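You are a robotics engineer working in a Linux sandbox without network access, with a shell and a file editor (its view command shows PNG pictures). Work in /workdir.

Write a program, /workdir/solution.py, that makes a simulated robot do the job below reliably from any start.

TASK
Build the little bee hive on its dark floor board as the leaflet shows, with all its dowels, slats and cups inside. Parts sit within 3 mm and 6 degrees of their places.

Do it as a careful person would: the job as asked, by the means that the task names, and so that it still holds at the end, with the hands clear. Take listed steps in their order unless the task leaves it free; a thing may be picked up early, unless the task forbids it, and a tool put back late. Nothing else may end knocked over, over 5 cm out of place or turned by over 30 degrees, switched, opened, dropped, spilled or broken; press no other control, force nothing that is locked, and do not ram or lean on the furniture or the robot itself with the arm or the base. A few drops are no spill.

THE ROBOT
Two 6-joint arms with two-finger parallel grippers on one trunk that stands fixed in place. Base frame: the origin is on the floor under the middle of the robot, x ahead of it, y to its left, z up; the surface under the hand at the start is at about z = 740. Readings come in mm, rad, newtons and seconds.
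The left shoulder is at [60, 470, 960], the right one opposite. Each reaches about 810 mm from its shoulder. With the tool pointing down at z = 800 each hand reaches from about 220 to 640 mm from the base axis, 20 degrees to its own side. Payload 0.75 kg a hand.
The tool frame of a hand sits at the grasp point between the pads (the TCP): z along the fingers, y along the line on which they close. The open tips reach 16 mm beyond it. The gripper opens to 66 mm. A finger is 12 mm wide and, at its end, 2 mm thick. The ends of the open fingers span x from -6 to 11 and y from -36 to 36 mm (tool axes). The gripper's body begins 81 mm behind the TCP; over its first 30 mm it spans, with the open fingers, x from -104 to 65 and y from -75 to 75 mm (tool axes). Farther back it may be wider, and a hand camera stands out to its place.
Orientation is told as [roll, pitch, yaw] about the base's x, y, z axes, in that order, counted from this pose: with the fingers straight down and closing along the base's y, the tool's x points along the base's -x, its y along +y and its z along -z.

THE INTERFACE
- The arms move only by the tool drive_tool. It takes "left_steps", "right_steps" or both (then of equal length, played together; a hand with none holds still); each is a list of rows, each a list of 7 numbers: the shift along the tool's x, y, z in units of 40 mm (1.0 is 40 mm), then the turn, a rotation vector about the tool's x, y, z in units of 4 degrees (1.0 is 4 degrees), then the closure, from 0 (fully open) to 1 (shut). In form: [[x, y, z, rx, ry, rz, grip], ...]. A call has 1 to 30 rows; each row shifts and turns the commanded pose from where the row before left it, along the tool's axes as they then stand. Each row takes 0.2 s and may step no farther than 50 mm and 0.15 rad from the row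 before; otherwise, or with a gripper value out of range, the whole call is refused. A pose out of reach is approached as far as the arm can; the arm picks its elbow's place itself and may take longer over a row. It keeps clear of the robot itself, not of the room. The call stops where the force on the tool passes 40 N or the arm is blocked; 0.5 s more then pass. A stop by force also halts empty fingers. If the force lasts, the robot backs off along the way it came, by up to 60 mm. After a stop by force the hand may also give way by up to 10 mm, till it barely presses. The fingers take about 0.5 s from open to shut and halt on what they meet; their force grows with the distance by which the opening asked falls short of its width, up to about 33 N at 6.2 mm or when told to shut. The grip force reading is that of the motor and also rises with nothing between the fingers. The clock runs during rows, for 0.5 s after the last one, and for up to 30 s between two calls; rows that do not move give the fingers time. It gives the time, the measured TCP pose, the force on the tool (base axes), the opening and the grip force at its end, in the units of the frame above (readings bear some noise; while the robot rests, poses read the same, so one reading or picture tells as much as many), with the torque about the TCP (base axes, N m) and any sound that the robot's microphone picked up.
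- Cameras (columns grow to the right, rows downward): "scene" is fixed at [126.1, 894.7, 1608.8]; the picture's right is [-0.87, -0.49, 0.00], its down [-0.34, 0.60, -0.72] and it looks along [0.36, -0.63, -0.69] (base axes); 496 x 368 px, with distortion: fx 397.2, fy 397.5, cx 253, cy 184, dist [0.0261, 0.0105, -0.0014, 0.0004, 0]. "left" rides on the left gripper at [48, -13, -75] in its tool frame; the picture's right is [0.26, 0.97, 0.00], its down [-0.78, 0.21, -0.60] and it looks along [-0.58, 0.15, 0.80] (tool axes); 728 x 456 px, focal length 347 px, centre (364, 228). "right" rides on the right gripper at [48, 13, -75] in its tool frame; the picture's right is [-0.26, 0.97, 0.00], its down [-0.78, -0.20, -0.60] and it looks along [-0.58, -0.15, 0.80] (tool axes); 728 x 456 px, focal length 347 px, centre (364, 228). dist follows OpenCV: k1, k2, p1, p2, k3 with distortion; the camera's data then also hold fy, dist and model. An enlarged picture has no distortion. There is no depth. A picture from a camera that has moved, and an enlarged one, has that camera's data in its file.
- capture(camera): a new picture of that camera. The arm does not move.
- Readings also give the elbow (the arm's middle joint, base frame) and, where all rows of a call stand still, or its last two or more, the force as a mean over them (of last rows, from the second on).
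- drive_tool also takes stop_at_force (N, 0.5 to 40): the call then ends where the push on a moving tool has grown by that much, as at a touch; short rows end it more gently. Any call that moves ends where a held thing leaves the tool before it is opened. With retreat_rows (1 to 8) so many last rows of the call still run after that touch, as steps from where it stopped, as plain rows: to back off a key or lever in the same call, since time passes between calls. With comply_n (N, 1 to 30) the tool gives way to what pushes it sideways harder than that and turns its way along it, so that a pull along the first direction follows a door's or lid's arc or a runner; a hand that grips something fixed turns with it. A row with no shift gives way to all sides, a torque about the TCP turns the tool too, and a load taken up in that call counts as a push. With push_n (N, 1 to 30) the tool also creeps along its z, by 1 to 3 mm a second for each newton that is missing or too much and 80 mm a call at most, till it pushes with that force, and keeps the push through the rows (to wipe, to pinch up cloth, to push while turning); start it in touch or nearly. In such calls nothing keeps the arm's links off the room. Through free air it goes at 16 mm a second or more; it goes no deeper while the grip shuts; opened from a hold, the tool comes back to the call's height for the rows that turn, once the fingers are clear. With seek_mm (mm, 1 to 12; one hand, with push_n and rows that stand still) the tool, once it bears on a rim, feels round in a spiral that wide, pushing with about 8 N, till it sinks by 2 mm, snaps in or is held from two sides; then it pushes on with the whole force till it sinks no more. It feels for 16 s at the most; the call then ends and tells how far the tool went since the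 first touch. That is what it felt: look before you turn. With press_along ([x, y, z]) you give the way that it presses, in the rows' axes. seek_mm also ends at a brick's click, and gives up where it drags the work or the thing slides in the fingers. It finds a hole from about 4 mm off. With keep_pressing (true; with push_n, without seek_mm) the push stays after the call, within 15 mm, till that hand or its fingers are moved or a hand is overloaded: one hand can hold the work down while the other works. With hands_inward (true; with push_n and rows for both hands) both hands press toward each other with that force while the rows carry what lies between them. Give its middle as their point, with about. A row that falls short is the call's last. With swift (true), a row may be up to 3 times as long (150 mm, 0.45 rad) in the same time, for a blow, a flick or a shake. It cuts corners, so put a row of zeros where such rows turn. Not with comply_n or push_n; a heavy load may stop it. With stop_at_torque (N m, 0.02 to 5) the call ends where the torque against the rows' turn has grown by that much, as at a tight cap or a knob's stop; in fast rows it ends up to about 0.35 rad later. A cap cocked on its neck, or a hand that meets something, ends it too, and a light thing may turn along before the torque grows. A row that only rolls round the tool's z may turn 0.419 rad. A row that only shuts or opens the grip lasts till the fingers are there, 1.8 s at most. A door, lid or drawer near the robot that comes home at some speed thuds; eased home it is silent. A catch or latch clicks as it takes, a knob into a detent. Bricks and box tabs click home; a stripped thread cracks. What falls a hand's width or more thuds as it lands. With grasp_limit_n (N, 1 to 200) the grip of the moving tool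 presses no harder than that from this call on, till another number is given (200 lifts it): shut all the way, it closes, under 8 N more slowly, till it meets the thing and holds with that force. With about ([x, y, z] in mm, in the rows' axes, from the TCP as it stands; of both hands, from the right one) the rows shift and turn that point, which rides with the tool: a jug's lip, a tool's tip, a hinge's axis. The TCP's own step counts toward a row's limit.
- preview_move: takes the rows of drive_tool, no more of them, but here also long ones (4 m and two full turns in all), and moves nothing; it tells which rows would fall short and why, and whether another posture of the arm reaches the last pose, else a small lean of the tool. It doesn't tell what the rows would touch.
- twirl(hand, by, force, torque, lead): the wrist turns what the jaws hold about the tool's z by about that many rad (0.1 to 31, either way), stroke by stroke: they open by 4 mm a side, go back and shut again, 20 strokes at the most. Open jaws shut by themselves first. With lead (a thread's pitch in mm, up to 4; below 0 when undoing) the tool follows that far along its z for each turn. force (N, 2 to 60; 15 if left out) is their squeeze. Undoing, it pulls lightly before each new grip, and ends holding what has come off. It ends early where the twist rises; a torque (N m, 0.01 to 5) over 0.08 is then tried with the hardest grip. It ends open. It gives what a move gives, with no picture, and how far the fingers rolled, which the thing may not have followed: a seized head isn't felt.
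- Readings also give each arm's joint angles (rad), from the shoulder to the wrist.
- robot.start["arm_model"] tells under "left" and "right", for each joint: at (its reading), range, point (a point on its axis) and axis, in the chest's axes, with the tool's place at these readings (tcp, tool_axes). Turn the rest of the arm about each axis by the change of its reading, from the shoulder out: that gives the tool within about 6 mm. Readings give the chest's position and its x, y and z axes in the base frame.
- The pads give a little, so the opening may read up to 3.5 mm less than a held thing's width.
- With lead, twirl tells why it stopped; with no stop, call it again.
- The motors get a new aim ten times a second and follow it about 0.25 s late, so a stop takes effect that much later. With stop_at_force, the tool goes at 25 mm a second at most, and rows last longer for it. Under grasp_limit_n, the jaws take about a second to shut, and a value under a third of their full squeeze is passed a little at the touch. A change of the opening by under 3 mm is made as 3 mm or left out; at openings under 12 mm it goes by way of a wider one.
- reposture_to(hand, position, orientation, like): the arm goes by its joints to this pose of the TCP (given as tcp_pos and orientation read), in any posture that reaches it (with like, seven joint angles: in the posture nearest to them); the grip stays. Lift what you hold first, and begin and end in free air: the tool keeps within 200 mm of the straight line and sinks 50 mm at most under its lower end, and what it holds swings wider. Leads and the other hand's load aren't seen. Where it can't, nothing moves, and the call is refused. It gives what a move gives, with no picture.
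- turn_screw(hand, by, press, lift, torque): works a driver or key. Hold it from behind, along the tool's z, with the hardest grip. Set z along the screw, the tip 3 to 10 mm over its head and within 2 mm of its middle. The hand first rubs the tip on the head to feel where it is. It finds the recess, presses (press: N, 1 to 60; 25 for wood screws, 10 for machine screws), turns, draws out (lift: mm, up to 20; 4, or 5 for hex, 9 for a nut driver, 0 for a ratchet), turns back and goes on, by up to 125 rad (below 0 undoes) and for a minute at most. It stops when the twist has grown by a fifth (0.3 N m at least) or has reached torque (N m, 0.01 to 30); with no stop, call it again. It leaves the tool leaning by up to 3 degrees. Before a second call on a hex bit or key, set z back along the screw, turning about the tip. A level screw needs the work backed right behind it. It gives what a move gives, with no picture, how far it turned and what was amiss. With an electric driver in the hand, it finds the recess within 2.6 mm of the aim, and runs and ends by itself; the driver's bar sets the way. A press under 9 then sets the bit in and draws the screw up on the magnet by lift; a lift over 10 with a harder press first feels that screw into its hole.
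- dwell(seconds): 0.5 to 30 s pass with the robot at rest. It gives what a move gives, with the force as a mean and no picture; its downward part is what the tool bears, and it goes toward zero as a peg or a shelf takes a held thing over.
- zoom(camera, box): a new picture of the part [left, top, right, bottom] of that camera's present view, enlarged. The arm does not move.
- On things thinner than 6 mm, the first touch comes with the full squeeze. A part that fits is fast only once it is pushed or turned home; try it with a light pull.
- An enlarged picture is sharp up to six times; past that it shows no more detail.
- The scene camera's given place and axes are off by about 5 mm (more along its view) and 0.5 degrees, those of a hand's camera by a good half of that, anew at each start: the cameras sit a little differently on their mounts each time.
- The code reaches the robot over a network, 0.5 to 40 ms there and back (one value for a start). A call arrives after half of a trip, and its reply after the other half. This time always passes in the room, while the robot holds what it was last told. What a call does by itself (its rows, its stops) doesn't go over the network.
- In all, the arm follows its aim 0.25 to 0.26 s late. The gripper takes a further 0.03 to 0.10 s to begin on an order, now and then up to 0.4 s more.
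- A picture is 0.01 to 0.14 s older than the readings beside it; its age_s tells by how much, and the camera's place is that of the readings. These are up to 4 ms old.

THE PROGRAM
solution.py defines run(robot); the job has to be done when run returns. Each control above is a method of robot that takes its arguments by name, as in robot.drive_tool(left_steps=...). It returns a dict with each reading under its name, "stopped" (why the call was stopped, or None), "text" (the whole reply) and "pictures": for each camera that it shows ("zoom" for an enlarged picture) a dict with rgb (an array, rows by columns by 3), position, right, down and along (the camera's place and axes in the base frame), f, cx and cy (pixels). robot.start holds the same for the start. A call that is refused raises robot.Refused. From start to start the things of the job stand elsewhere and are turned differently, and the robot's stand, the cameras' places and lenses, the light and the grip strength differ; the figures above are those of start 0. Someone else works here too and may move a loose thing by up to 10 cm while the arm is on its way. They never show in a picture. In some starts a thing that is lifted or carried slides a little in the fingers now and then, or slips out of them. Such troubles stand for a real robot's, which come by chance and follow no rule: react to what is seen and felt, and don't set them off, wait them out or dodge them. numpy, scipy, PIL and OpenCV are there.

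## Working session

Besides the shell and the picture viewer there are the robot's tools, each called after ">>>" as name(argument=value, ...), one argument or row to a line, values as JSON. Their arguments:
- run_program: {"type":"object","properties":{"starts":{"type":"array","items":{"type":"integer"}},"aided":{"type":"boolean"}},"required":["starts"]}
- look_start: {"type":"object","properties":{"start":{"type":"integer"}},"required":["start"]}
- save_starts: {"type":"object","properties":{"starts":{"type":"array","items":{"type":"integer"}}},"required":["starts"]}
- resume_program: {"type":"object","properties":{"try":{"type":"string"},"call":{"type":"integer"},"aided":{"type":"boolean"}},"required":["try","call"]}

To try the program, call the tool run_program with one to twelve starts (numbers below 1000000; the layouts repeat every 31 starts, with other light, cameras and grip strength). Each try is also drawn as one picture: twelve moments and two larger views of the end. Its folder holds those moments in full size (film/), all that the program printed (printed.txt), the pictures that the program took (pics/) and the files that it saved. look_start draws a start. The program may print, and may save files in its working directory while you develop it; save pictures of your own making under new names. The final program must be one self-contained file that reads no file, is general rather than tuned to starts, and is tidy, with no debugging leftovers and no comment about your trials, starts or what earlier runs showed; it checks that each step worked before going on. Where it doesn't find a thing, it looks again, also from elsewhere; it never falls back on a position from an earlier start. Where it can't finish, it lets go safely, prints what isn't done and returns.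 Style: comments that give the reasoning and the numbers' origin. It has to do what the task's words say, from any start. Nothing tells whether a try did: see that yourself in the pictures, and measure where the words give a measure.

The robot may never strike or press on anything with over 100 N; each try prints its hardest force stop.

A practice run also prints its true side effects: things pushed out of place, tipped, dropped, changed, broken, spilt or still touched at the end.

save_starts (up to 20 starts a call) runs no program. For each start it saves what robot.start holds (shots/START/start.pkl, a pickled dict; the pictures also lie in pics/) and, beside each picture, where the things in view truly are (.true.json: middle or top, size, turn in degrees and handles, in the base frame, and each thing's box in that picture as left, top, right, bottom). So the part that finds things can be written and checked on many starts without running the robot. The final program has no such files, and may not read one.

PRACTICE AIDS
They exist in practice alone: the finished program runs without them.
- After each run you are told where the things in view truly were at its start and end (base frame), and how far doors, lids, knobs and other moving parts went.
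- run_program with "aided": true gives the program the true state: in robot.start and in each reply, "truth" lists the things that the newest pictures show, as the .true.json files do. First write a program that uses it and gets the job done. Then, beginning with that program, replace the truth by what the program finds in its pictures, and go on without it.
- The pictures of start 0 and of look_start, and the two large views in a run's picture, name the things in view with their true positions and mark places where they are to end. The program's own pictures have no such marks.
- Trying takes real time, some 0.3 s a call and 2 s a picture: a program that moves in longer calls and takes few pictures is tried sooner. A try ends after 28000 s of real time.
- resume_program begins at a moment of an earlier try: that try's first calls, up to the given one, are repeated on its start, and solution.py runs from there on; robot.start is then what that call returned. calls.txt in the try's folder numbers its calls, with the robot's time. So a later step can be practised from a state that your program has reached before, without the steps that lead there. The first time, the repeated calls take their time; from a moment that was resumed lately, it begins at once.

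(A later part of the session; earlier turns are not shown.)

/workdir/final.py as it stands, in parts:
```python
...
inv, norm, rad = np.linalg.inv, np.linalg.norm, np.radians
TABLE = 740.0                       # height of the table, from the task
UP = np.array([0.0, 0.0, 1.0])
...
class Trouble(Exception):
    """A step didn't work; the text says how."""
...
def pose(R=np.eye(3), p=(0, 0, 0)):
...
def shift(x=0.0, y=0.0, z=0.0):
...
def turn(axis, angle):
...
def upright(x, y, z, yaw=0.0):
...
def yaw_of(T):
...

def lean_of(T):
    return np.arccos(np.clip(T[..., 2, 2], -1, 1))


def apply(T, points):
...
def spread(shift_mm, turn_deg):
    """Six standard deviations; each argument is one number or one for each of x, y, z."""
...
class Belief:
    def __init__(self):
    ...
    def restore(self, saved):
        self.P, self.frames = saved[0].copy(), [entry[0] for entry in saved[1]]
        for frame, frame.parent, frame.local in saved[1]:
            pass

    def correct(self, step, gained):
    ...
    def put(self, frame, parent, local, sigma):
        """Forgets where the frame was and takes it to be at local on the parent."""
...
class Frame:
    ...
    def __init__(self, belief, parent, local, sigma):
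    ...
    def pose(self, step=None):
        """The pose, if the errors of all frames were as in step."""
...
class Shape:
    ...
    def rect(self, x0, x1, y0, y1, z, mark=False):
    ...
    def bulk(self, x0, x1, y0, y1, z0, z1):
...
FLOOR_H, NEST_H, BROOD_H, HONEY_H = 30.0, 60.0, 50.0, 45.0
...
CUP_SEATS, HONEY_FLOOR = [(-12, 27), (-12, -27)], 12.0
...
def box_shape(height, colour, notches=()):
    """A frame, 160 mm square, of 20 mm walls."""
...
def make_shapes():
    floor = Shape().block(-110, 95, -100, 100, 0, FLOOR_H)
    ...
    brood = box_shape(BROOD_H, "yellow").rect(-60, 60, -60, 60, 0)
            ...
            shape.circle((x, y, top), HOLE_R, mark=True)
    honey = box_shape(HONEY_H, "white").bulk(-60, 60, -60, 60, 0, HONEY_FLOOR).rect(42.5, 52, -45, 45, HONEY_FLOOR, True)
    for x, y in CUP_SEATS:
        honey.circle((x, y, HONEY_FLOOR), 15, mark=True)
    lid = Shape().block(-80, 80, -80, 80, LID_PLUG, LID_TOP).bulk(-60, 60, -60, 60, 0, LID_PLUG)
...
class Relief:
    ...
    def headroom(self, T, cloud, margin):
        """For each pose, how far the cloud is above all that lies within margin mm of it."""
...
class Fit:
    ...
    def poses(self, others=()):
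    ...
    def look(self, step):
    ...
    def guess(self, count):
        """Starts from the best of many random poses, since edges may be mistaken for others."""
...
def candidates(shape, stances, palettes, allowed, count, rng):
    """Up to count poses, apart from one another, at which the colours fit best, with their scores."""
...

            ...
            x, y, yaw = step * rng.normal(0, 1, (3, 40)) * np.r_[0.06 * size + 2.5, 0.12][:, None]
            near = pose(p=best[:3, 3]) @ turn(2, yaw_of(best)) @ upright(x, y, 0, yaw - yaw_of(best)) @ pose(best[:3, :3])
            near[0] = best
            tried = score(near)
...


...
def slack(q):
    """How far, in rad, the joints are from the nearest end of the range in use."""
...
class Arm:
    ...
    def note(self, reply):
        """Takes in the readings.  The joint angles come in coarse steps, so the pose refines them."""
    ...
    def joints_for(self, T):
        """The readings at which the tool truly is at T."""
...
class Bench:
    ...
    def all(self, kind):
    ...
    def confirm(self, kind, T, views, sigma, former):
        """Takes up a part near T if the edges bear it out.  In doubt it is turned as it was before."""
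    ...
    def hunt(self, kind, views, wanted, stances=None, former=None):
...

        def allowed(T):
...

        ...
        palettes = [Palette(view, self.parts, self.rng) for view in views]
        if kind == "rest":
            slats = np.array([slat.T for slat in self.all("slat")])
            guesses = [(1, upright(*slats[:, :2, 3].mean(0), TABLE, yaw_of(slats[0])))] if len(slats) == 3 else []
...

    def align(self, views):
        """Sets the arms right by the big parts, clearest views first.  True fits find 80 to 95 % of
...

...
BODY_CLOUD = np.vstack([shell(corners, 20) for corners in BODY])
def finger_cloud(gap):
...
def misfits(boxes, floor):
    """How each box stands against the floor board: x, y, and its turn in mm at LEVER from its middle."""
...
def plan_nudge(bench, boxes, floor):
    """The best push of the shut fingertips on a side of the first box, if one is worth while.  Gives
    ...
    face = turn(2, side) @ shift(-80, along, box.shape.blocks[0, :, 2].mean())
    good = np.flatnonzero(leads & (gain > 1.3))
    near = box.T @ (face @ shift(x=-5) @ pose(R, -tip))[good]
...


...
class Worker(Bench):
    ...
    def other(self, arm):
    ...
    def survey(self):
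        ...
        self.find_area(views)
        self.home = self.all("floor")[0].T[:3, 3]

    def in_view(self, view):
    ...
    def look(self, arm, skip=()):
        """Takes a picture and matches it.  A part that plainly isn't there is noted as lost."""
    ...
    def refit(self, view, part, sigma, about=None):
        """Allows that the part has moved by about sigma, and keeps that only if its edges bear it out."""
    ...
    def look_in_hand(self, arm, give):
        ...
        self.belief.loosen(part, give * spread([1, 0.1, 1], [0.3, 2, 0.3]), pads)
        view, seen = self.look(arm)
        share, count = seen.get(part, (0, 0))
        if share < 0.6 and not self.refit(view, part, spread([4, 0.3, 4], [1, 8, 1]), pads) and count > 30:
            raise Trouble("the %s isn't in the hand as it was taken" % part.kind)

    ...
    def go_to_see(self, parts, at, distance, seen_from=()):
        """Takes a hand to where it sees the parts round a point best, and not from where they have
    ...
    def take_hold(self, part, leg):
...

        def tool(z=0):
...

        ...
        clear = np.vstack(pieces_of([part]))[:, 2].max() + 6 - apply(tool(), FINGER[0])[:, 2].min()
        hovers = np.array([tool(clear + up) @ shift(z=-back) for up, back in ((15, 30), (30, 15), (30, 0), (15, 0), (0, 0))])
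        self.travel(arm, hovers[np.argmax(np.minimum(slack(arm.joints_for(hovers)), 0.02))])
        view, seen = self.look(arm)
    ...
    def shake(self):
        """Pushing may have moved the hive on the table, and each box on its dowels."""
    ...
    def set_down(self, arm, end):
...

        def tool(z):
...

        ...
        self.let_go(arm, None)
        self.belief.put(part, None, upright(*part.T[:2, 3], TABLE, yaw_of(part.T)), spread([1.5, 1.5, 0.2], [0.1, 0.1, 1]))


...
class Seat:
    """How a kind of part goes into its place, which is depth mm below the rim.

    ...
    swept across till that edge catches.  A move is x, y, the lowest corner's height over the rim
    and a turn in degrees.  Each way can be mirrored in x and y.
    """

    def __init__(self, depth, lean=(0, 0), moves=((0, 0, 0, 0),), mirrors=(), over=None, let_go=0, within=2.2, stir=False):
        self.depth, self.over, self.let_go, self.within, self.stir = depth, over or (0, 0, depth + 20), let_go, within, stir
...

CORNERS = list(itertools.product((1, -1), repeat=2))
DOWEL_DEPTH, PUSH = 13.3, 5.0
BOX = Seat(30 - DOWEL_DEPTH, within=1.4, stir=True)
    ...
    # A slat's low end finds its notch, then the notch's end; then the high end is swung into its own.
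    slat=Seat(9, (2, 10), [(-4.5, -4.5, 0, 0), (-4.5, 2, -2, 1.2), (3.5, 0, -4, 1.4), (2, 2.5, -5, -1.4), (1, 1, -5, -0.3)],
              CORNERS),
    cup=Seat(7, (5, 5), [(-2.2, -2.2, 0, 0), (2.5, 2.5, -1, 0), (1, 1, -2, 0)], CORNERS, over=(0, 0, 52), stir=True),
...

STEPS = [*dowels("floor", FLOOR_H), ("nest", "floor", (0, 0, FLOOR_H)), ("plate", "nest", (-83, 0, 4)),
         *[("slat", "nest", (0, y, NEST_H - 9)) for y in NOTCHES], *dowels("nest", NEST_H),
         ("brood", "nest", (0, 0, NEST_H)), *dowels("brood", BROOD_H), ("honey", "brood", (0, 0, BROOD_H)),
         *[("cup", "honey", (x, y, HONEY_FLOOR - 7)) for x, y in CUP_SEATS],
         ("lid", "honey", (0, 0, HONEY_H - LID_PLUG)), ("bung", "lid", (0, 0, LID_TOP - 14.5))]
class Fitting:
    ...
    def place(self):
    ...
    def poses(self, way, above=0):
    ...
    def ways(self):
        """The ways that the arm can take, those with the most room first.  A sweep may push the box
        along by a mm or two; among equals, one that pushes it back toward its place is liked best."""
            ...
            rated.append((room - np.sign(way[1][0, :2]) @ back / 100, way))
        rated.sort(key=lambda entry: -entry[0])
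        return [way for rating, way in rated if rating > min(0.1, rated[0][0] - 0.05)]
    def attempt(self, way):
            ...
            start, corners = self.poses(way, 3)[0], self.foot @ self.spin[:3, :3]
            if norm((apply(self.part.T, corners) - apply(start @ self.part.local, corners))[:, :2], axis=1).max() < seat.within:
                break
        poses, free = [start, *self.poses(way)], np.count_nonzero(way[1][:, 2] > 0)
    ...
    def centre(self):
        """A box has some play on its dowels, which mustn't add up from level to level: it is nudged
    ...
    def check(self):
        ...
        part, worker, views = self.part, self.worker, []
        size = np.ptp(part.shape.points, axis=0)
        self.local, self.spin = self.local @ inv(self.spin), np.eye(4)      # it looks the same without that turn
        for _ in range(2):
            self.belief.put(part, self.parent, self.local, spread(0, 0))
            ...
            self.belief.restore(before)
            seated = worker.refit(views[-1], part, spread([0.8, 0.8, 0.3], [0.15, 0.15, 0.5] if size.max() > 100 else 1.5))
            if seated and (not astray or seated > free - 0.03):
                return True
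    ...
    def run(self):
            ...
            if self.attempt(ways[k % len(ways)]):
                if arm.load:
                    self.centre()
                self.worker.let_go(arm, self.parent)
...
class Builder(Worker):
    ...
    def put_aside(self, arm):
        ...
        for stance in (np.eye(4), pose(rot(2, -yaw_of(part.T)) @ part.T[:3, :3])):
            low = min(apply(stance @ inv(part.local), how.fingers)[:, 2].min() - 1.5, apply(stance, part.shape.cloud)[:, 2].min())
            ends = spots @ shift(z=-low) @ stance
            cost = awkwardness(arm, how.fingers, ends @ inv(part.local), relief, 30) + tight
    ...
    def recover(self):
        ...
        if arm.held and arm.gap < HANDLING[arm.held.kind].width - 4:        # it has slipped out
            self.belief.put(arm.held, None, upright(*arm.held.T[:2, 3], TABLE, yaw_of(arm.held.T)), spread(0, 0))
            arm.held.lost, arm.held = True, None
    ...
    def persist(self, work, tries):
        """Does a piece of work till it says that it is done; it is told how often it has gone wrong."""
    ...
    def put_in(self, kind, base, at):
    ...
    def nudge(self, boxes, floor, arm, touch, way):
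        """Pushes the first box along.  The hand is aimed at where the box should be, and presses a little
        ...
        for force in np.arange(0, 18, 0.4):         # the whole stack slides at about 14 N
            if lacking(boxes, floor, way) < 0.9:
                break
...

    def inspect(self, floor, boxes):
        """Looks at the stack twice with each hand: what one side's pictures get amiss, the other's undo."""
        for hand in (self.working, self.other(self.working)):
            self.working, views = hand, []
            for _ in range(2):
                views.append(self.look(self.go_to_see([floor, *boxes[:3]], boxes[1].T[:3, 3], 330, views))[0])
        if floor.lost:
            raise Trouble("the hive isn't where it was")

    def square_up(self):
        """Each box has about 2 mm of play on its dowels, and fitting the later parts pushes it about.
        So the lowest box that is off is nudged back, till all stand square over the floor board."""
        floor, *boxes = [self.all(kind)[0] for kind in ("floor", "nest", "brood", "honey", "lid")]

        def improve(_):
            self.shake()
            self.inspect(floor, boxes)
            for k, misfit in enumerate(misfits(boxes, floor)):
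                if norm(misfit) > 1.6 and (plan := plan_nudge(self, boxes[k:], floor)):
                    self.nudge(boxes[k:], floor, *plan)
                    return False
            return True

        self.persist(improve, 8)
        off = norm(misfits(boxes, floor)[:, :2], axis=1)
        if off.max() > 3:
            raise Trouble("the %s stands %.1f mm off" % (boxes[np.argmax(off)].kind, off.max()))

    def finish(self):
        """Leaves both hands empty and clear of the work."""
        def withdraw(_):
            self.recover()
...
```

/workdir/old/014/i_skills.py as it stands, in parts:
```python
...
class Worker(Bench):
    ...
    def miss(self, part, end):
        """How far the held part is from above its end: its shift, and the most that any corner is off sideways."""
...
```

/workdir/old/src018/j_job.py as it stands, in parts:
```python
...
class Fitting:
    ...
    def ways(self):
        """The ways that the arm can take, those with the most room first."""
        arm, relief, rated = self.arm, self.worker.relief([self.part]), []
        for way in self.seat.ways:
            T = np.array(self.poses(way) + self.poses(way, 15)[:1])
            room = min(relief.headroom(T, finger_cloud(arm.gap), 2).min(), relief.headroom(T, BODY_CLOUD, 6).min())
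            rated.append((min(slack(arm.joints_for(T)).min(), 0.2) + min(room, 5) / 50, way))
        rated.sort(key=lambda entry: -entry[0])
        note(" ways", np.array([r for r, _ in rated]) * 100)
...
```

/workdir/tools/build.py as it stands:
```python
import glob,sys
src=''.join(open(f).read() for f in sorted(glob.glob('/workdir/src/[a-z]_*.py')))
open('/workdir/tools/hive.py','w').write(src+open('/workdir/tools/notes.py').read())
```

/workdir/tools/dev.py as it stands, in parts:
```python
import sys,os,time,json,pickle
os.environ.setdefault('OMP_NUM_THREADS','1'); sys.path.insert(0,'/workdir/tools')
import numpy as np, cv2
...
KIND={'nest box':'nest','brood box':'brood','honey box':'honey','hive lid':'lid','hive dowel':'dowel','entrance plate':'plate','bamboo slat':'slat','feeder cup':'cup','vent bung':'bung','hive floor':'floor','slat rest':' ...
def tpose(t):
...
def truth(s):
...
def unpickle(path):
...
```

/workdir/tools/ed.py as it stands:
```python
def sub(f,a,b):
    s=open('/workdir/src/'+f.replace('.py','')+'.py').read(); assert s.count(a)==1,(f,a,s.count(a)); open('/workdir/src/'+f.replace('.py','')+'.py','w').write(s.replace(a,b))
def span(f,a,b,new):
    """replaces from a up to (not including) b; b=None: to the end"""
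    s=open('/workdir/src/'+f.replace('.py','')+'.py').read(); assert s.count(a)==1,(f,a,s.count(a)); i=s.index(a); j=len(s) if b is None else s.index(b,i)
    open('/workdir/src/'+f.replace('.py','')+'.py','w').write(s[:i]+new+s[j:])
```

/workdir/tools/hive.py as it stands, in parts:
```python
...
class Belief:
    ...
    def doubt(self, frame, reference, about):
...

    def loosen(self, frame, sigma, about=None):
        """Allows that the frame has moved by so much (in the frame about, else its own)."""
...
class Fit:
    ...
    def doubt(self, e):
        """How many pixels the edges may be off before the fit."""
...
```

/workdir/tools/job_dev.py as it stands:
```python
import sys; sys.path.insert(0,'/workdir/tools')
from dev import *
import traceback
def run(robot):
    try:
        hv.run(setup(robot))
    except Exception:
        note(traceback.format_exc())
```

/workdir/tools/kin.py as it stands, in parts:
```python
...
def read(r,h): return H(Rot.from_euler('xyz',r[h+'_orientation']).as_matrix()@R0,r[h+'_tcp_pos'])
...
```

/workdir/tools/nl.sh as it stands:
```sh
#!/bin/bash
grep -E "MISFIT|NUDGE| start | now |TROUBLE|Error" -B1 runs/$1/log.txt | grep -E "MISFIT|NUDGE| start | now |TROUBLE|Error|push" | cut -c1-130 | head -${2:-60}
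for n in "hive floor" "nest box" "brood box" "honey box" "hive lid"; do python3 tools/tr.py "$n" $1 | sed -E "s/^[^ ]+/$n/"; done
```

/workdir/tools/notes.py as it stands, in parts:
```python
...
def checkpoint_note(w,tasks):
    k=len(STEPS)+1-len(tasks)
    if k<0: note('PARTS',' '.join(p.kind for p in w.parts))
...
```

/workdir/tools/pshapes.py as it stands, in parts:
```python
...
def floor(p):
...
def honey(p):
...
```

```bash
cd /workdir && tools/nl.sh 026_start3
```

```text
617 MISFIT left [-1.3 -0.2 -0.2] [-2.7  1.4 -0.1] [-1.9  2.5  0.8] [-2.1  2.8  0.8]
620 MISFIT left [-1.4 -0.1 -0.2] [-2.3  0.7 -0.0] [-2.1  2.6  0.6] [-2.2  2.9  0.7]
624 MISFIT right [-1.4 -0.2 -0.4] [-2.1  0.4  0.0] [-1.8  2.5  0.7] [-2.2  2.9  0.6]
627 MISFIT right [-1.4 -0.4 -0.4] [-2.1  0.3 -0.1] [-1.9  2.4  0.6] [-2.2  2.8  0.6]
627 NUDGE brood left [ 0.0  0.0 30.0] 20.0 gain 2.0
633  start [-2.0  0.3 -0.1] [-1.8  2.4  0.6] [-2.1  2.8  0.5] lack 1.8
647   now [-0.9 -0.2 -0.7] [-1.2  2.0 -0.1] [-1.7  2.4 -0.2] lack 0.7
651 MISFIT left [-1.2 -0.5 -0.3] [-0.9  1.0 -0.6] [-0.5  2.4  0.4] [-0.7  2.6  0.4]
654 MISFIT left [-1.3 -0.4 -0.2] [-0.9  0.8 -0.5] [-0.4  2.3  0.4] [-0.6  2.6  0.3]
658 MISFIT right [-1.2 -0.4 -0.2] [-0.8  0.5 -0.6] [-0.2  2.1  0.5] [-0.7  2.6  0.3]
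661 MISFIT right [-1.2 -0.4 -0.3] [-0.8  0.4 -0.6] [-0.3  2.1  0.4] [-0.7  2.6  0.2]
661 NUDGE honey left [270.0   0.0  30.0] 20.0 gain 2.1
666  start [-0.3  1.8  0.4] [-0.6  2.6  0.1] lack 1.8
676   now [-0.3  0.0 -0.1] [-0.8  1.7 -0.4] lack 0.0
680 MISFIT left [-1.3 -0.2 -0.3] [-0.8  0.9 -0.6] [-0.0  0.8  0.2] [-0.7  1.8 -0.0]
683 MISFIT left [-1.3 -0.2 -0.3] [-0.9  0.9 -0.6] [-0.2  1.0  0.2] [-0.6  1.7 -0.1]
687 MISFIT right [-1.2 -0.3 -0.5] [-0.8  0.6 -0.7] [-0.1  0.9  0.2] [-0.6  1.7 -0.1]
690 MISFIT right [-1.3 -0.4 -0.5] [-0.8  0.3 -0.7] [-0.2  0.8  0.1] [-0.5  1.6 -0.2]
690 NUDGE lid left [270.0   0.0  30.0] -20.0 gain 1.6
695  start [-0.6  1.5 -0.2] lack 1.5
706   now [-0.9 -0.0  0.8] lack -0.2
710 MISFIT left [-1.2 -0.3 -0.4] [-1.0  1.1 -0.7] [-0.1  1.0  0.0] [-0.4  0.2  0.7]
713 MISFIT left [-1.3 -0.2 -0.3] [-1.0  0.9 -0.6] [-0.3  1.1  0.0] [-0.7  0.5  0.5]
717 MISFIT right [-1.3 -0.3 -0.5] [-0.9  0.6 -0.7] [-0.1  0.9  0.1] [-0.7  0.4  0.4]
720 MISFIT right [-1.3 -0.4 -0.5] [-0.9  0.4 -0.7] [-0.2  0.9  0.0] [-0.6  0.4  0.3]
hive floor 617:542 20 755 -90
nest box 617:544 20 800 -90
brood box 617:547 20 855 -90 | 647:2 0 0 -1
honey box 617:548 22 902 -90 | 647:1 0 0 0 | 676:1 -1 0 0
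hive lid 617:547 23 939 -90 | 647:2 0 0 0 | 676:2 -1 0 0 | 706:2 -3 0 0
```

```bash
cd /workdir && python3 - <<'E'
import sys,re; sys.path.insert(0,'/workdir/tools')
from ed import *
sub('b_belief','''        self.P, self.frames = saved[0].copy(), [entry[0] for entry in saved[1]]
        for frame, frame.parent, frame.local in saved[1]:
            pass
''','''        self.P, self.frames = saved[0].copy(), [entry[0] for entry in saved[1]]
        for frame, parent, local in saved[1]:
            frame.parent, frame.local = parent, local
''')
sub('c_shapes','''    honey = box_shape(HONEY_H, "white").bulk(-60, 60, -60, 60, 0, HONEY_FLOOR).rect(42.5, 52, -45, 45, HONEY_FLOOR, True)
''','''    honey = box_shape(HONEY_H, "white").bulk(-60, 60, -60, 60, 0, HONEY_FLOOR)
    honey.rect(42.5, 52, -45, 45, HONEY_FLOOR, mark=True)
''')
sub('e_hunt','''            near = pose(p=best[:3, 3]) @ turn(2, yaw_of(best)) @ upright(x, y, 0, yaw - yaw_of(best)) @ pose(best[:3, :3])
''','''            level = upright(*best[:3, 3], yaw_of(best))
            near = level @ upright(x, y, 0, yaw) @ inv(level) @ best
''')
span('g_bench','        if kind == "rest":\n            slats','    def align(','''        aligned, least = views[0].arm.aligned, 0.25
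        if kind == "rest":      # it has the table's colour, but lies under the three slats
            slats = np.array([slat.T for slat in self.all("slat")])
            guesses = [(1, upright(*slats[:, :2, 3].mean(0), TABLE, yaw_of(slats[0])))] if len(slats) == 3 else []
        elif aligned:
            guesses = candidates(shape, stances, palettes, allowed, 2 * wanted + 2, self.rng)
            least += 0.04 * len(views)
        else:                   # as yet the views don't agree with one another: each makes its own guess
            guesses = [guess for p in palettes for guess in candidates(shape, stances, [p], allowed, 1, self.rng)]
            guesses = sorted(guesses, key=lambda guess: -guess[0])[:4]
        off = 2 + np.ptp(shape.cloud[:, :2], axis=0).mean() / 20 + 15 * (not aligned)
        sigma = spread([off, off, 0.1], [0.1, 0.1, 2 if kind == "rest" else 6])
        for score, T in guesses:
            if len(found) < wanted and (kind == "rest" or score > least and allowed(T[None])[0]):
                note("score", round(score, 1))
                if part := self.confirm(kind, T, views, sigma, former):
                    found.append(part)
                    relief = self.relief()
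        return found

''')
sub('i_skills','''        hovers = np.array([tool(clear + up) @ shift(z=-back) for up, back in ((15, 30), (30, 15), (30, 0), (15, 0), (0, 0))])
''','''        hovers = tool(clear + np.array([15, 30, 30, 15, 0])) @ shift(z=[-30, -15, 0, 0, 0])     # the best view first
''')
sub('i_skills','''        self.belief.put(part, None, upright(*part.T[:2, 3], TABLE, yaw_of(part.T)), spread([1.5, 1.5, 0.2], [0.1, 0.1, 1]))''',
'''        self.belief.put(part, None, on_table(part.T), spread([1.5, 1.5, 0.2], [0.1, 0.1, 1]))''')
sub('j_job','upright(*arm.held.T[:2, 3], TABLE, yaw_of(arm.held.T))','on_table(arm.held.T)')
sub('a_base','def lean_of(T):','''def on_table(T):
    return upright(*T[:2, 3], TABLE, yaw_of(T))


def lean_of(T):''')
span('j_job','    def __init__(self, depth, lean=','CORNERS = ','''    def __init__(self, depth, lean=(0, 0), moves=((0, 0, 0, 0),), mirrors=((1, 1),), over=None, let_go=0, within=2.2,
                 stir=False):
        self.depth, self.let_go, self.within, self.stir = depth, let_go, within, stir
        self.over = over or (0, 0, depth + 20)
        self.ways = [(turn(1, rad(lean[0] * x)) @ turn(0, rad(-lean[1] * y)), np.multiply(moves, (x, y, 1, rad(x * y))))
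                     for x, y in mirrors]


''')
sub('j_job','''    and a turn in degrees.  Each way can be mirrored in x and y.
''','''    and a turn in degrees.  Each way can be mirrored in x and y.  The part is looked at from over,
    starts within so many mm of its aim, and is let go let_go mm above its place.  With stir, one
    that still stands on the rim is led round in circles.
''')
sub('j_job','''    slat=Seat(9, (2, 10), [(-4.5, -4.5, 0, 0), (-4.5, 2, -2, 1.2), (3.5, 0, -4, 1.4), (2, 2.5, -5, -1.4), (1, 1, -5, -0.3)],
              CORNERS),''','''    slat=Seat(9, (2, 10), [(-4.5, -4.5, 0, 0), (-4.5, 2, -2, 1.2), (3.5, 0, -4, 1.4), (2, 2.5, -5, -1.4),
                           (1, 1, -5, -0.3)], CORNERS),''')
sub('j_job','''            if norm((apply(self.part.T, corners) - apply(start @ self.part.local, corners))[:, :2], axis=1).max() < seat.within:
''','''            miss = apply(self.part.T, corners) - apply(start @ self.part.local, corners)
            if norm(miss[:, :2], axis=1).max() < seat.within:
''')
sub('j_job','''            seated = worker.refit(views[-1], part, spread([0.8, 0.8, 0.3], [0.15, 0.15, 0.5] if size.max() > 100 else 1.5))
''','''            seated = worker.refit(views[-1], part, play)
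''')
sub('j_job','''        size = np.ptp(part.shape.points, axis=0)
        self.local''','''        size = np.ptp(part.shape.points, axis=0)
        play = spread([0.8, 0.8, 0.3], [0.15, 0.15, 0.5] if size.max() > 100 else 1.5)
        self.local''')
sub('j_job','''            low = min(apply(stance @ inv(part.local), how.fingers)[:, 2].min() - 1.5, apply(stance, part.shape.cloud)[:, 2].min())
''','''            tips = apply(stance @ inv(part.local), how.fingers) - 1.5 * UP
            low = np.vstack([tips, apply(stance, part.shape.cloud)])[:, 2].min()
''')
E
python3 tools/build.py; python3 tools/final.py; grep -n "def doubt\|def tie\|\.tie(\|\.doubt(" src/*.py
cat > tools/score.py <<'E'
import sys; sys.path.insert(0,'/workdir/tools')
from dev import *
# offsets of all parts from their places on the floor board, from the truth that an aided run logged
NAME={v:k for k,v in KIND.items()}
Z=dict(floor=0,nest=30,brood=90,honey=140,lid=179)
def score(run):
    S=[(c,T['things'] if isinstance(T,dict) else T) for c,T in unpickle('/workdir/runs/%s/truth.pkl'%run)]
    def at(name,upto=1e9,near=None):
        for c,T in S[::-1]:
            for t in T:
                if c<=upto and t['name']==name and (near is None or norm(tpose(t)[1][:3,3]-near)<9): return c,tpose(t)[1],t
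    F=at('hive floor')[1].copy(); F[0,3]+=0.25*(abs(F[0,3]%50-49.5)<.1)-0.25*(abs(F[0,3]%50-.5)<.1); out=[]; worst=0
    for kind,base,p in STEPS:
        goal=F@shift(*p)@shift(z=Z[base]); x=at(NAME[kind],near=goal[:3,3])
        if x is None: out.append('%s MISSING'%kind); worst=99; continue
        c,T,t=x
        if base!='floor':
            then=at(NAME[base],c); T=at(NAME[base])[1]@inv(then[1])@T
        d=T[:3,3]-goal[:3,3]; yaw=np.degrees(np.arctan(np.tan(yaw_of(T)-yaw_of(F)))) if kind not in('dowel','cup','bung') else 0
        worst=max(worst,norm(d)); out.append('%s%.1f%s'%(kind[:2],norm(d),'/%.0f°'%max(abs(yaw),t['tilt']) if max(abs(yaw),t['tilt'])>2.5 else ''))
    print('%-14s worst %.1f |'%(run,worst),*out)
for r in sys.argv[1:]: score(r)
E
python3 tools/score.py $(ls runs | grep ^020 | grep -v start9)
```

```text
2110 lines
src/b_belief.py:36:    def doubt(self, frame, reference, about):
src/b_belief.py:40:    def tie(self, frame, reference, about, miss, sigma):
src/d_vision.py:167:    def doubt(self, e):
src/d_vision.py:173:        widths = [np.clip(scale * self.doubt(e), 1.5, 12) for e in self.edges]
src/h_plan.py:249:    def doubt(part, T):Traceback (most recent call last):
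  File "/workdir/tools/score.py", line 22, in <module>
    for r in sys.argv[1:]: score(r)
                           ~~~~~^^^
  File "/workdir/tools/score.py", line 12, in score
    F=at('hive floor')[1].copy(); F[0,3]+=0.25*(abs(F[0,3]%50-49.5)<.1)-0.25*(abs(F[0,3]%50-.5)<.1); out=[]; worst=0
      ~~~~~~~~~~~~~~~~^^^
TypeError: 'NoneType' object is not subscriptable
```

```bash
cd /workdir && python3 - <<'E'
import sys,re; sys.path.insert(0,'/workdir/tools')
from ed import *
span('b_belief','    def doubt(self, frame','    def loosen(','')
s=open('tools/score.py').read()
s=s.replace("F=at('hive floor')[1].copy();","n=at('nest box')[1]; F=at('hive floor')[1].copy() if at('hive floor') else shift(round(n[0,3]/50)*50,round((n[1,3]-20)/50)*50+20,740);")
open('tools/score.py','w').write(s)
E
python3 tools/build.py; python3 tools/score.py $(ls runs | grep ^020 | grep -v start9); cp tools/job_dev.py solution.py
```

```text
020_start12    worst 2.9 | do0.7 do1.2 ne1.0 pl1.5 sl1.0 sl1.4 sl0.0 do1.2 do2.1 br1.4 do1.6 do1.6 ho1.4 cu1.0 cu1.0 li2.4 bu2.9
020_start13    worst 99.0 | do1.6 do1.2 ne2.2 pl1.8 sl2.0 sl1.4 sl2.8 do2.3 do2.1 br2.2 do2.1 do1.2 ho2.0 cu3.2 cu4.1 li2.2 bung MISSING
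020_start14    worst 4.6 | do1.2 do0.7 ne1.6 pl2.0 sl1.0 sl1.6 sl1.2 do2.4 do2.4 br2.5 do3.1 do4.4 ho4.4 cu3.8 cu4.6 li4.5 bu3.1
020_start16    worst 2.9 | do0.7 do0.7 ne2.0 pl2.5 sl1.2 sl2.9 sl2.8 do2.1 do1.9 br2.0 do2.1 do1.0 ho2.0 cu2.8 cu2.9 li1.2 bu0.9
020_start17    worst 2.7 | do0.7 do0.7 ne2.4 pl1.4 sl2.0 sl1.6 sl1.6 do1.7 do2.1 br2.4 do2.6 do1.2 ho1.3 cu2.5 cu1.6 li2.7 bu2.5
020_start2     worst 99.0 | do0.7 do1.2 ne1.4 pl1.5 sl2.2 sl1.0 sl2.2 do1.2 do1.2 br1.0 do2.1 do1.2 ho1.4 cu2.0 cu2.2 li2.4 bung MISSING
020_start3     worst 4.2 | do1.0 do0.7 ne0.8 pl1.3 sl1.2 sl1.8 sl0.8 do1.9 do1.9 br2.8 do2.1 do3.0 ho2.7 cu3.4 cu3.4 li4.2 bu2.7
020_start31    worst 99.0 | do1.2 do0.7 ne1.0 pl1.7 sl1.0 sl1.4 sl1.0 do1.2 do0.7 br1.0 do1.6 do1.6 ho1.4 cu2.2 cu3.6 li2.4 bung MISSING
020_start4     worst 99.0 | do1.2 do2.1 ne2.0 pl2.5 sl3.2 sl3.0 sl2.2 do2.1 do3.1 br3.0 do3.1 do4.1 ho4.0 cu4.0 cu3.0 li4.2 bung MISSING
020_start5     worst 99.0 | do0.7 do0.7 ne1.0 pl0.5 sl1.0 sl1.4 sl0.0 do0.7 do1.2 br0.0 do1.2 do1.6 ho2.0 cu3.2 cu2.0 li2.4 bung MISSING
020_start7     worst 3.3 | do1.2 do1.2 ne1.4 pl1.0 sl1.0 sl1.4 sl1.4 do1.6 do1.6 br1.0 do2.1 do1.2 ho2.0 cu3.2 cu3.0 li3.3 bu3.2
```

```bash
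cd /workdir && cat > /tmp/r.py <<'E'
import sys,glob,os; sys.path.insert(0,'/workdir/tools')
from dev import *
import collections
NAME={v:k for k,v in KIND.items()}
R=collections.defaultdict(list)
for run in sorted(glob.glob('runs/01[6-9]*')+glob.glob('runs/020*')):
    if not os.path.exists(run+'/truth.pkl'): continue
    S=[(c,T['things'] if isinstance(T,dict) else T) for c,T in unpickle(run+'/truth.pkl')]
    for k,(kind,base,p) in enumerate(STEPS):
        for c,T in S[::-1]:
            b=[tpose(t)[1] for t in T if t['name']==NAME[base]]
            if not b: continue
            if b[0][0,0]<0: b[0]=b[0]@turn(2,np.pi)
            d=[(inv(b[0]@shift(*p))@tpose(t)[1])[:3,3] for t in T if t['name']==NAME[kind]]
            d=[x for x in d if norm(x)<6]
            if d: R[k].append(d[0]); break
for k,(kind,base,p) in enumerate(STEPS):
    d=np.array(R[k])
    if len(d): print('%-6s%-6s'%(kind,base),len(d),'mean',d.mean(0),'sd',d.std(0),'min',d.min(0),'max',d.max(0))
for k in (13,14): print(*[x[:2] for x in R[k]])
E
python3 /tmp/r.py
```

```text
dowel floor  4 mean [-0.5 -0.2 -0.7] sd [0.0 0.4 0.0] min [-0.5 -1.0 -0.7] max [-0.5  0.0 -0.7]
dowel floor  6 mean [-0.4 -0.1 -0.7] sd [0.6 0.2 0.0] min [-1.5 -0.6 -0.7] max [ 0.5  0.0 -0.7]
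nest  floor  6 mean [-1.2 -1.2  0.0] sd [0.5 0.7 0.0] min [-1.5 -2.1  0.0] max [-0.5  0.0  0.0]
plate nest   20 mean [-0.5  0.2  0.0] sd [0.3 0.6 0.0] min [-1.6 -0.9  0.0] max [0.5 1.5 0.0]
slat  nest   19 mean [ 0.2 -0.3  0.0] sd [0.7 0.5 0.0] min [-1.2 -1.0  0.0] max [1.0 1.0 0.0]
slat  nest   19 mean [0.0 0.0 0.0] sd [0.6 0.6 0.0] min [-1.0 -1.0  0.0] max [1.0 1.1 0.0]
slat  nest   19 mean [-0.1  0.1  0.0] sd [0.7 0.9 0.0] min [-1.3 -2.9  0.0] max [1.0 1.1 0.0]
dowel nest   19 mean [-0.0  0.3 -0.7] sd [0.5 0.6 0.0] min [-1.0 -1.0 -0.7] max [ 1.2  1.3 -0.7]
dowel nest   19 mean [-0.2  0.2 -0.7] sd [0.8 0.7 0.0] min [-1.2 -1.0 -0.7] max [ 1.2  1.5 -0.7]
brood nest   19 mean [-0.5  0.1  0.0] sd [0.6 0.9 0.0] min [-2.0 -1.9  0.0] max [0.1 2.0 0.0]
dowel brood  19 mean [-0.0  0.5 -0.7] sd [0.7 0.5 0.0] min [-1.2  0.0 -0.7] max [ 1.2  1.8 -0.7]
dowel brood  18 mean [-0.2  0.4 -0.7] sd [0.6 0.5 0.0] min [-1.2 -0.2 -0.7] max [ 1.0  1.2 -0.7]
honey brood  15 mean [-0.3  1.1  0.0] sd [0.7 0.9 0.0] min [-1.0 -0.0  0.0] max [1.0 2.0 0.0]
cup   honey  14 mean [-0.5  0.2  0.0] sd [0.9 0.8 0.0] min [-1.5 -1.2  0.0] max [1.5 1.0 0.0]
cup   honey  13 mean [-0.3  0.4  0.0] sd [0.8 0.8 0.0] min [-1.5 -1.2  0.0] max [1.0 2.0 0.0]
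lid   honey  13 mean [-0.2  0.4  1.0] sd [0.7 0.7 0.0] min [-1.0 -1.0  1.0] max [1.0 1.0 1.0]
bung  lid    6 mean [ 0.2 -0.3 -0.5] sd [0.7 0.5 0.0] min [-1.0 -1.0 -0.5] max [ 1.0  0.0 -0.5]
[0.0 1.0] [-1.0  1.0] [ 0.0 -1.0] [1.0 0.0] [-1.5  0.8] [1.5 0.2] [-1.0 -1.0] [-1.0  1.0] [-1.5 -1.2] [-1.0  0.0] [-1.0  0.0] [0.0 0.0] [-1.0  1.0] [-1.0  1.0]
[-1.0  1.0] [-1.0  1.0] [1.0 0.0] [-1.5 -1.2] [0.5 1.2] [-1.0  0.0] [0.0 1.0] [-0.5 -0.2] [-1.0  0.0] [-1.0  2.0] [1.0 0.0] [0.0 0.0] [0.0 1.0]
```

```bash
cd /workdir && python3 - <<'E'
import sys,re; sys.path.insert(0,'/workdir/tools')
from ed import *
sub('i_skills','''        self.home = self.all("floor")[0].T[:3, 3]\n''','')
span('j_job','''        """The ways that the arm can take''','''        rated.sort(''','''        """The ways that the arm can take, those with the most room first."""
        arm, relief, rated = self.arm, self.worker.relief([self.part]), []
        for way in self.seat.ways:
            T = np.array(self.poses(way) + self.poses(way, 15)[:1])
            room = min(relief.headroom(T, finger_cloud(arm.gap), 2).min(), relief.headroom(T, BODY_CLOUD, 6).min())
            rated.append((min(slack(arm.joints_for(T)).min(), 0.2) + min(room, 5) / 50, way))
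''')
sub('j_job','''                if arm.load:
                    self.centre()''','''                if seat is BOX:
                    self.centre()''')
sub('h_plan','gain > 1.3','gain > 1.1')
sub('j_job','way) < 0.9:','way) < 0.8:')
sub('j_job','''        self.look(arm)
        path, goal = ''','''        self.look(arm)
        if floor.lost:
            raise Trouble("the hive isn't where it was")
        path, goal = ''')
span('j_job','    def inspect(self, floor, boxes):','    def finish(','''    def inspect(self, floor, boxes):
        """Looks at the stack twice with each hand: what one side's pictures get amiss, the other's undo."""
        self.shake()
        for hand in (self.working, self.other(self.working)):
            self.working, views = hand, []
            for _ in range(2):
                arm = self.go_to_see([floor, *boxes[:3]], (floor.T + boxes[-1].T)[:3, 3] / 2, 330, views)
                views.append(self.look(arm)[0])
        note("MISFIT", *misfits(boxes, floor))
        if floor.lost:
            raise Trouble("the hive isn't where it was")

    def square_up(self):
        """Each box has about 2 mm of play on its dowels, and fitting the later parts pushes it about.
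        So the lowest box that is off is nudged back, till all stand square over the floor board:
        within half the 3 mm allowed, since what lies in a box has a play of its own."""
        floor, *boxes = [part for kind in STACK for part in self.all(kind) if part.built]
        rounds = itertools.count()

        def improve(_):
            self.inspect(floor, boxes)
            for k, misfit in enumerate(misfits(boxes, floor)):
                if norm(misfit) > 1.5 and (plan := plan_nudge(self, boxes[k:], floor)) and next(rounds) < 7:
                    self.nudge(boxes[k:], floor, *plan)
                    return False
            return True

        self.persist(improve, 12)
        return {box.kind: norm(misfit[:2]) for box, misfit in zip(boxes, misfits(boxes, floor))}

''')
span('j_job','def run(robot):',None,'''def run(robot):
    builder, steps = Builder(robot), list(STEPS)
    try:
        builder.survey()
        checkpoint_note(builder, steps)
        while steps:
            if steps[0][0] in ("brood", "lid"):     # the small parts have just pushed their box about
                builder.square_up()
            builder.put_in(*steps[0])
            del steps[0]
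            checkpoint_note(builder, steps)
        astray = [kind for kind, off in builder.square_up().items() if off > 3]
        print("Not done: bringing the %s within 3 mm." % " and ".join(astray) if astray else "The hive is built.")
    except Trouble as trouble:
        note("FAILED", trouble)
        left = ["%s on the %s" % step[:2] for step in steps] + ["squaring up the stack"]
        print("Stopped, as %s.  Not done: %s." % (trouble, ", ".join(left)))
    try:
        builder.finish()
    except Trouble as trouble:
        print("Not done: clearing the hands away, as %s." % trouble)
''')
sub('j_job','STEPS = [','STACK = ("floor", "nest", "brood", "honey", "lid")\nSTEPS = [')
s=open('tools/notes.py').read().replace('k=len(STEPS)+1-len(tasks)','k=len(STEPS)-1-len(tasks)')
open('tools/notes.py','w').write(s)
E
python3 tools/build.py; python3 tools/final.py; cp tools/job_dev.py solution.py
```

```text
2102 lines
```

>>> run_program(
  starts=[32,37,40,49],
  aided=true,
)

```text
start 32: the program ran to its end; ended at 1218 s after 751 calls; force stops 0; side effects: none; picture: runs/027_start32/film.png
truly, at the start (base frame, mm): nest box middle [526.0, 340.0, 770.0], turned -5.0 degrees; brood box middle [467.0, 590.0, 765.0], turned 87.0 degrees; honey box middle [600.0, -99.0, 762.0], turned -87.0 degrees; hive lid middle [648.0, -305.0, 759.0], turned -77.0 degrees; hive dowel middle [361.0, 205.0, 755.0], turned -99.0 degrees; hive dowel middle [532.0, 473.0, 755.0], turned -110.0 degrees; hive dowel middle [294.0, 185.0, 755.0], turned -33.0 degrees; hive dowel middle [344.0, 501.0, 755.0], turned -19.0 degrees; hive dowel middle [345.0, 441.0, 755.0], turned 40.0 degrees; hive dowel middle [290.0, 97.0, 755.0], turned 30.0 degrees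; entrance plate middle [281.0, 359.0, 765.0], turned 62.0 degrees; bamboo slat middle [386.0, -58.0, 756.0], turned -97.0 degrees; bamboo slat middle [381.0, -99.0, 756.0], turned -97.0 degrees; bamboo slat middle [376.0, -140.0, 756.0], turned -97.0 degrees; feeder cup middle [439.0, -285.0, 753.0], turned 139.0 degrees; feeder cup middle [272.0, -158.0, 753.0], turned -18.0 degrees
truly, at the end (base frame, mm): nest box middle [494.0, 120.0, 800.0], turned -90.0 degrees; brood box middle [499.0, 120.0, 855.0], turned -90.0 degrees; honey box middle [499.0, 120.0, 902.0], turned -90.0 degrees; hive lid middle [499.0, 121.0, 939.0], turned 90.0 degrees; entrance plate middle [407.0, 121.0, 799.0], turned -90.0 degrees; vent bung middle [500.0, 121.0, 941.0], turned -153.0 degrees
The hive is built.

start 37: the program ran to its end; ended at 1084 s after 696 calls; force stops 0; side effects: none; picture: runs/027_start37/film.png
truly, at the start (base frame, mm): nest box middle [574.0, 438.0, 770.0], turned 100.0 degrees; brood box middle [567.0, 711.0, 765.0], turned -49.0 degrees; honey box middle [558.0, 7.0, 762.0], turned -95.0 degrees; hive lid middle [563.0, -225.0, 759.0], turned -59.0 degrees; hive dowel middle [438.0, 454.0, 755.0], turned -31.0 degrees; hive dowel middle [325.0, 301.0, 755.0], turned -85.0 degrees; hive dowel middle [394.0, 586.0, 755.0], turned 121.0 degrees; hive dowel middle [271.0, 384.0, 755.0], turned 116.0 degrees; hive dowel middle [353.0, 225.0, 755.0], turned -129.0 degrees; hive dowel middle [281.0, 159.0, 755.0], turned 144.0 degrees; entrance plate middle [552.0, 566.0, 765.0], turned 160.0 degrees; bamboo slat middle [365.0, 39.0, 756.0], turned -114.0 degrees; bamboo slat middle [348.0, 1.0, 756.0], turned -114.0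 degrees; bamboo slat middle [331.0, -37.0, 756.0], turned -114.0 degrees; feeder cup middle [344.0, 147.0, 753.0], turned -50.0 degrees; feeder cup middle [397.0, -243.0, 753.0], turned -93.0 degrees
truly, at the end (base frame, mm): nest box middle [494.0, 220.0, 800.0], turned -90.0 degrees; brood box middle [501.0, 219.0, 855.0], turned -90.0 degrees; honey box middle [500.0, 219.0, 902.0], turned -90.0 degrees; hive lid middle [499.0, 220.0, 939.0], turned -91.0 degrees; entrance plate middle [408.0, 220.0, 799.0], turned -90.0 degrees; vent bung middle [499.0, 221.0, 941.0], turned -16.0 degrees; dowel block middle [365.0, 425.0, 749.0], turned -90.0 degrees
The hive is built.

start 40: the program ran to its end; ended at 1222 s after 789 calls; force stops 0; side effects: none; picture: runs/027_start40/film.png
truly, at the start (base frame, mm): nest box middle [601.0, 338.0, 770.0], turned -83.0 degrees; brood box middle [531.0, 589.0, 765.0], turned 35.0 degrees; honey box middle [596.0, -128.0, 762.0], turned -88.0 degrees; hive lid middle [584.0, -365.0, 759.0], turned 30.0 degrees; hive dowel middle [453.0, 438.0, 755.0], turned 34.0 degrees; hive dowel middle [301.0, 267.0, 755.0], turned 83.0 degrees; hive dowel middle [276.0, 384.0, 755.0], turned -75.0 degrees; hive dowel middle [301.0, 233.0, 755.0], turned -140.0 degrees; hive dowel middle [641.0, 104.0, 755.0], turned -52.0 degrees; hive dowel middle [288.0, 52.0, 755.0], turned -98.0 degrees; entrance plate middle [283.0, 106.0, 765.0], turned 127.0 degrees; bamboo slat middle [326.0, -34.0, 756.0], turned -90.0 degrees; bamboo slat middle [326.0, -75.0, 756.0], turned -90.0 degrees; bamboo slat middle [327.0, -117.0, 756.0], turned -90.0 degrees; feeder cup middle [310.0, -176.0, 753.0], turned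 71.0 degrees; feeder cup middle [345.0, -274.0, 753.0], turned -81.0 degrees
truly, at the end (base frame, mm): nest box middle [496.0, 118.0, 800.0], turned -90.0 degrees; brood box middle [500.0, 120.0, 855.0], turned -90.0 degrees; honey box middle [500.0, 121.0, 902.0], turned -90.0 degrees; hive lid middle [499.0, 120.0, 939.0], turned 90.0 degrees; entrance plate middle [409.0, 119.0, 799.0], turned -90.0 degrees; vent bung middle [500.0, 120.0, 941.0], turned -138.0 degrees
The hive is built.

start 49: the program ran to its end; ended at 1231 s after 779 calls; force stops 0; side effects: none; picture: runs/027_start49/film.png
truly, at the start (base frame, mm): nest box middle [597.0, 401.0, 770.0], turned -88.0 degrees; brood box middle [562.0, 663.0, 765.0], turned 107.0 degrees; honey box middle [591.0, -47.0, 762.0], turned 164.0 degrees; hive lid middle [705.0, -313.0, 759.0], turned 58.0 degrees; hive dowel middle [383.0, 506.0, 755.0], turned -3.0 degrees; hive dowel middle [414.0, 506.0, 755.0], turned 7.0 degrees; hive dowel middle [330.0, 428.0, 755.0], turned -103.0 degrees; hive dowel middle [503.0, 511.0, 755.0], turned 7.0 degrees; hive dowel middle [330.0, 136.0, 755.0], turned 71.0 degrees; hive dowel middle [470.0, 530.0, 755.0], turned 55.0 degrees; entrance plate middle [334.0, 239.0, 765.0], turned 71.0 degrees; bamboo slat middle [405.0, 21.0, 756.0], turned -90.0 degrees; bamboo slat middle [405.0, -20.0, 756.0], turned -90.0 degrees; bamboo slat middle [405.0, -61.0, 756.0], turned -90.0 degrees; feeder cup middle [367.0, -219.0, 753.0], turned -144.0 degrees; feeder cup middle [372.0, -118.0, 753.0], turned 106.0 degrees
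truly, at the end (base frame, mm): nest box middle [544.0, 171.0, 800.0], turned -90.0 degrees; brood box middle [550.0, 171.0, 855.0], turned -90.0 degrees; honey box middle [550.0, 170.0, 902.0], turned -91.0 degrees; hive lid middle [549.0, 170.0, 939.0], turned -90.0 degrees; entrance plate middle [458.0, 171.0, 799.0], turned -90.0 degrees; vent bung middle [550.0, 170.0, 941.0], turned -135.0 degrees
The hive is built.
```

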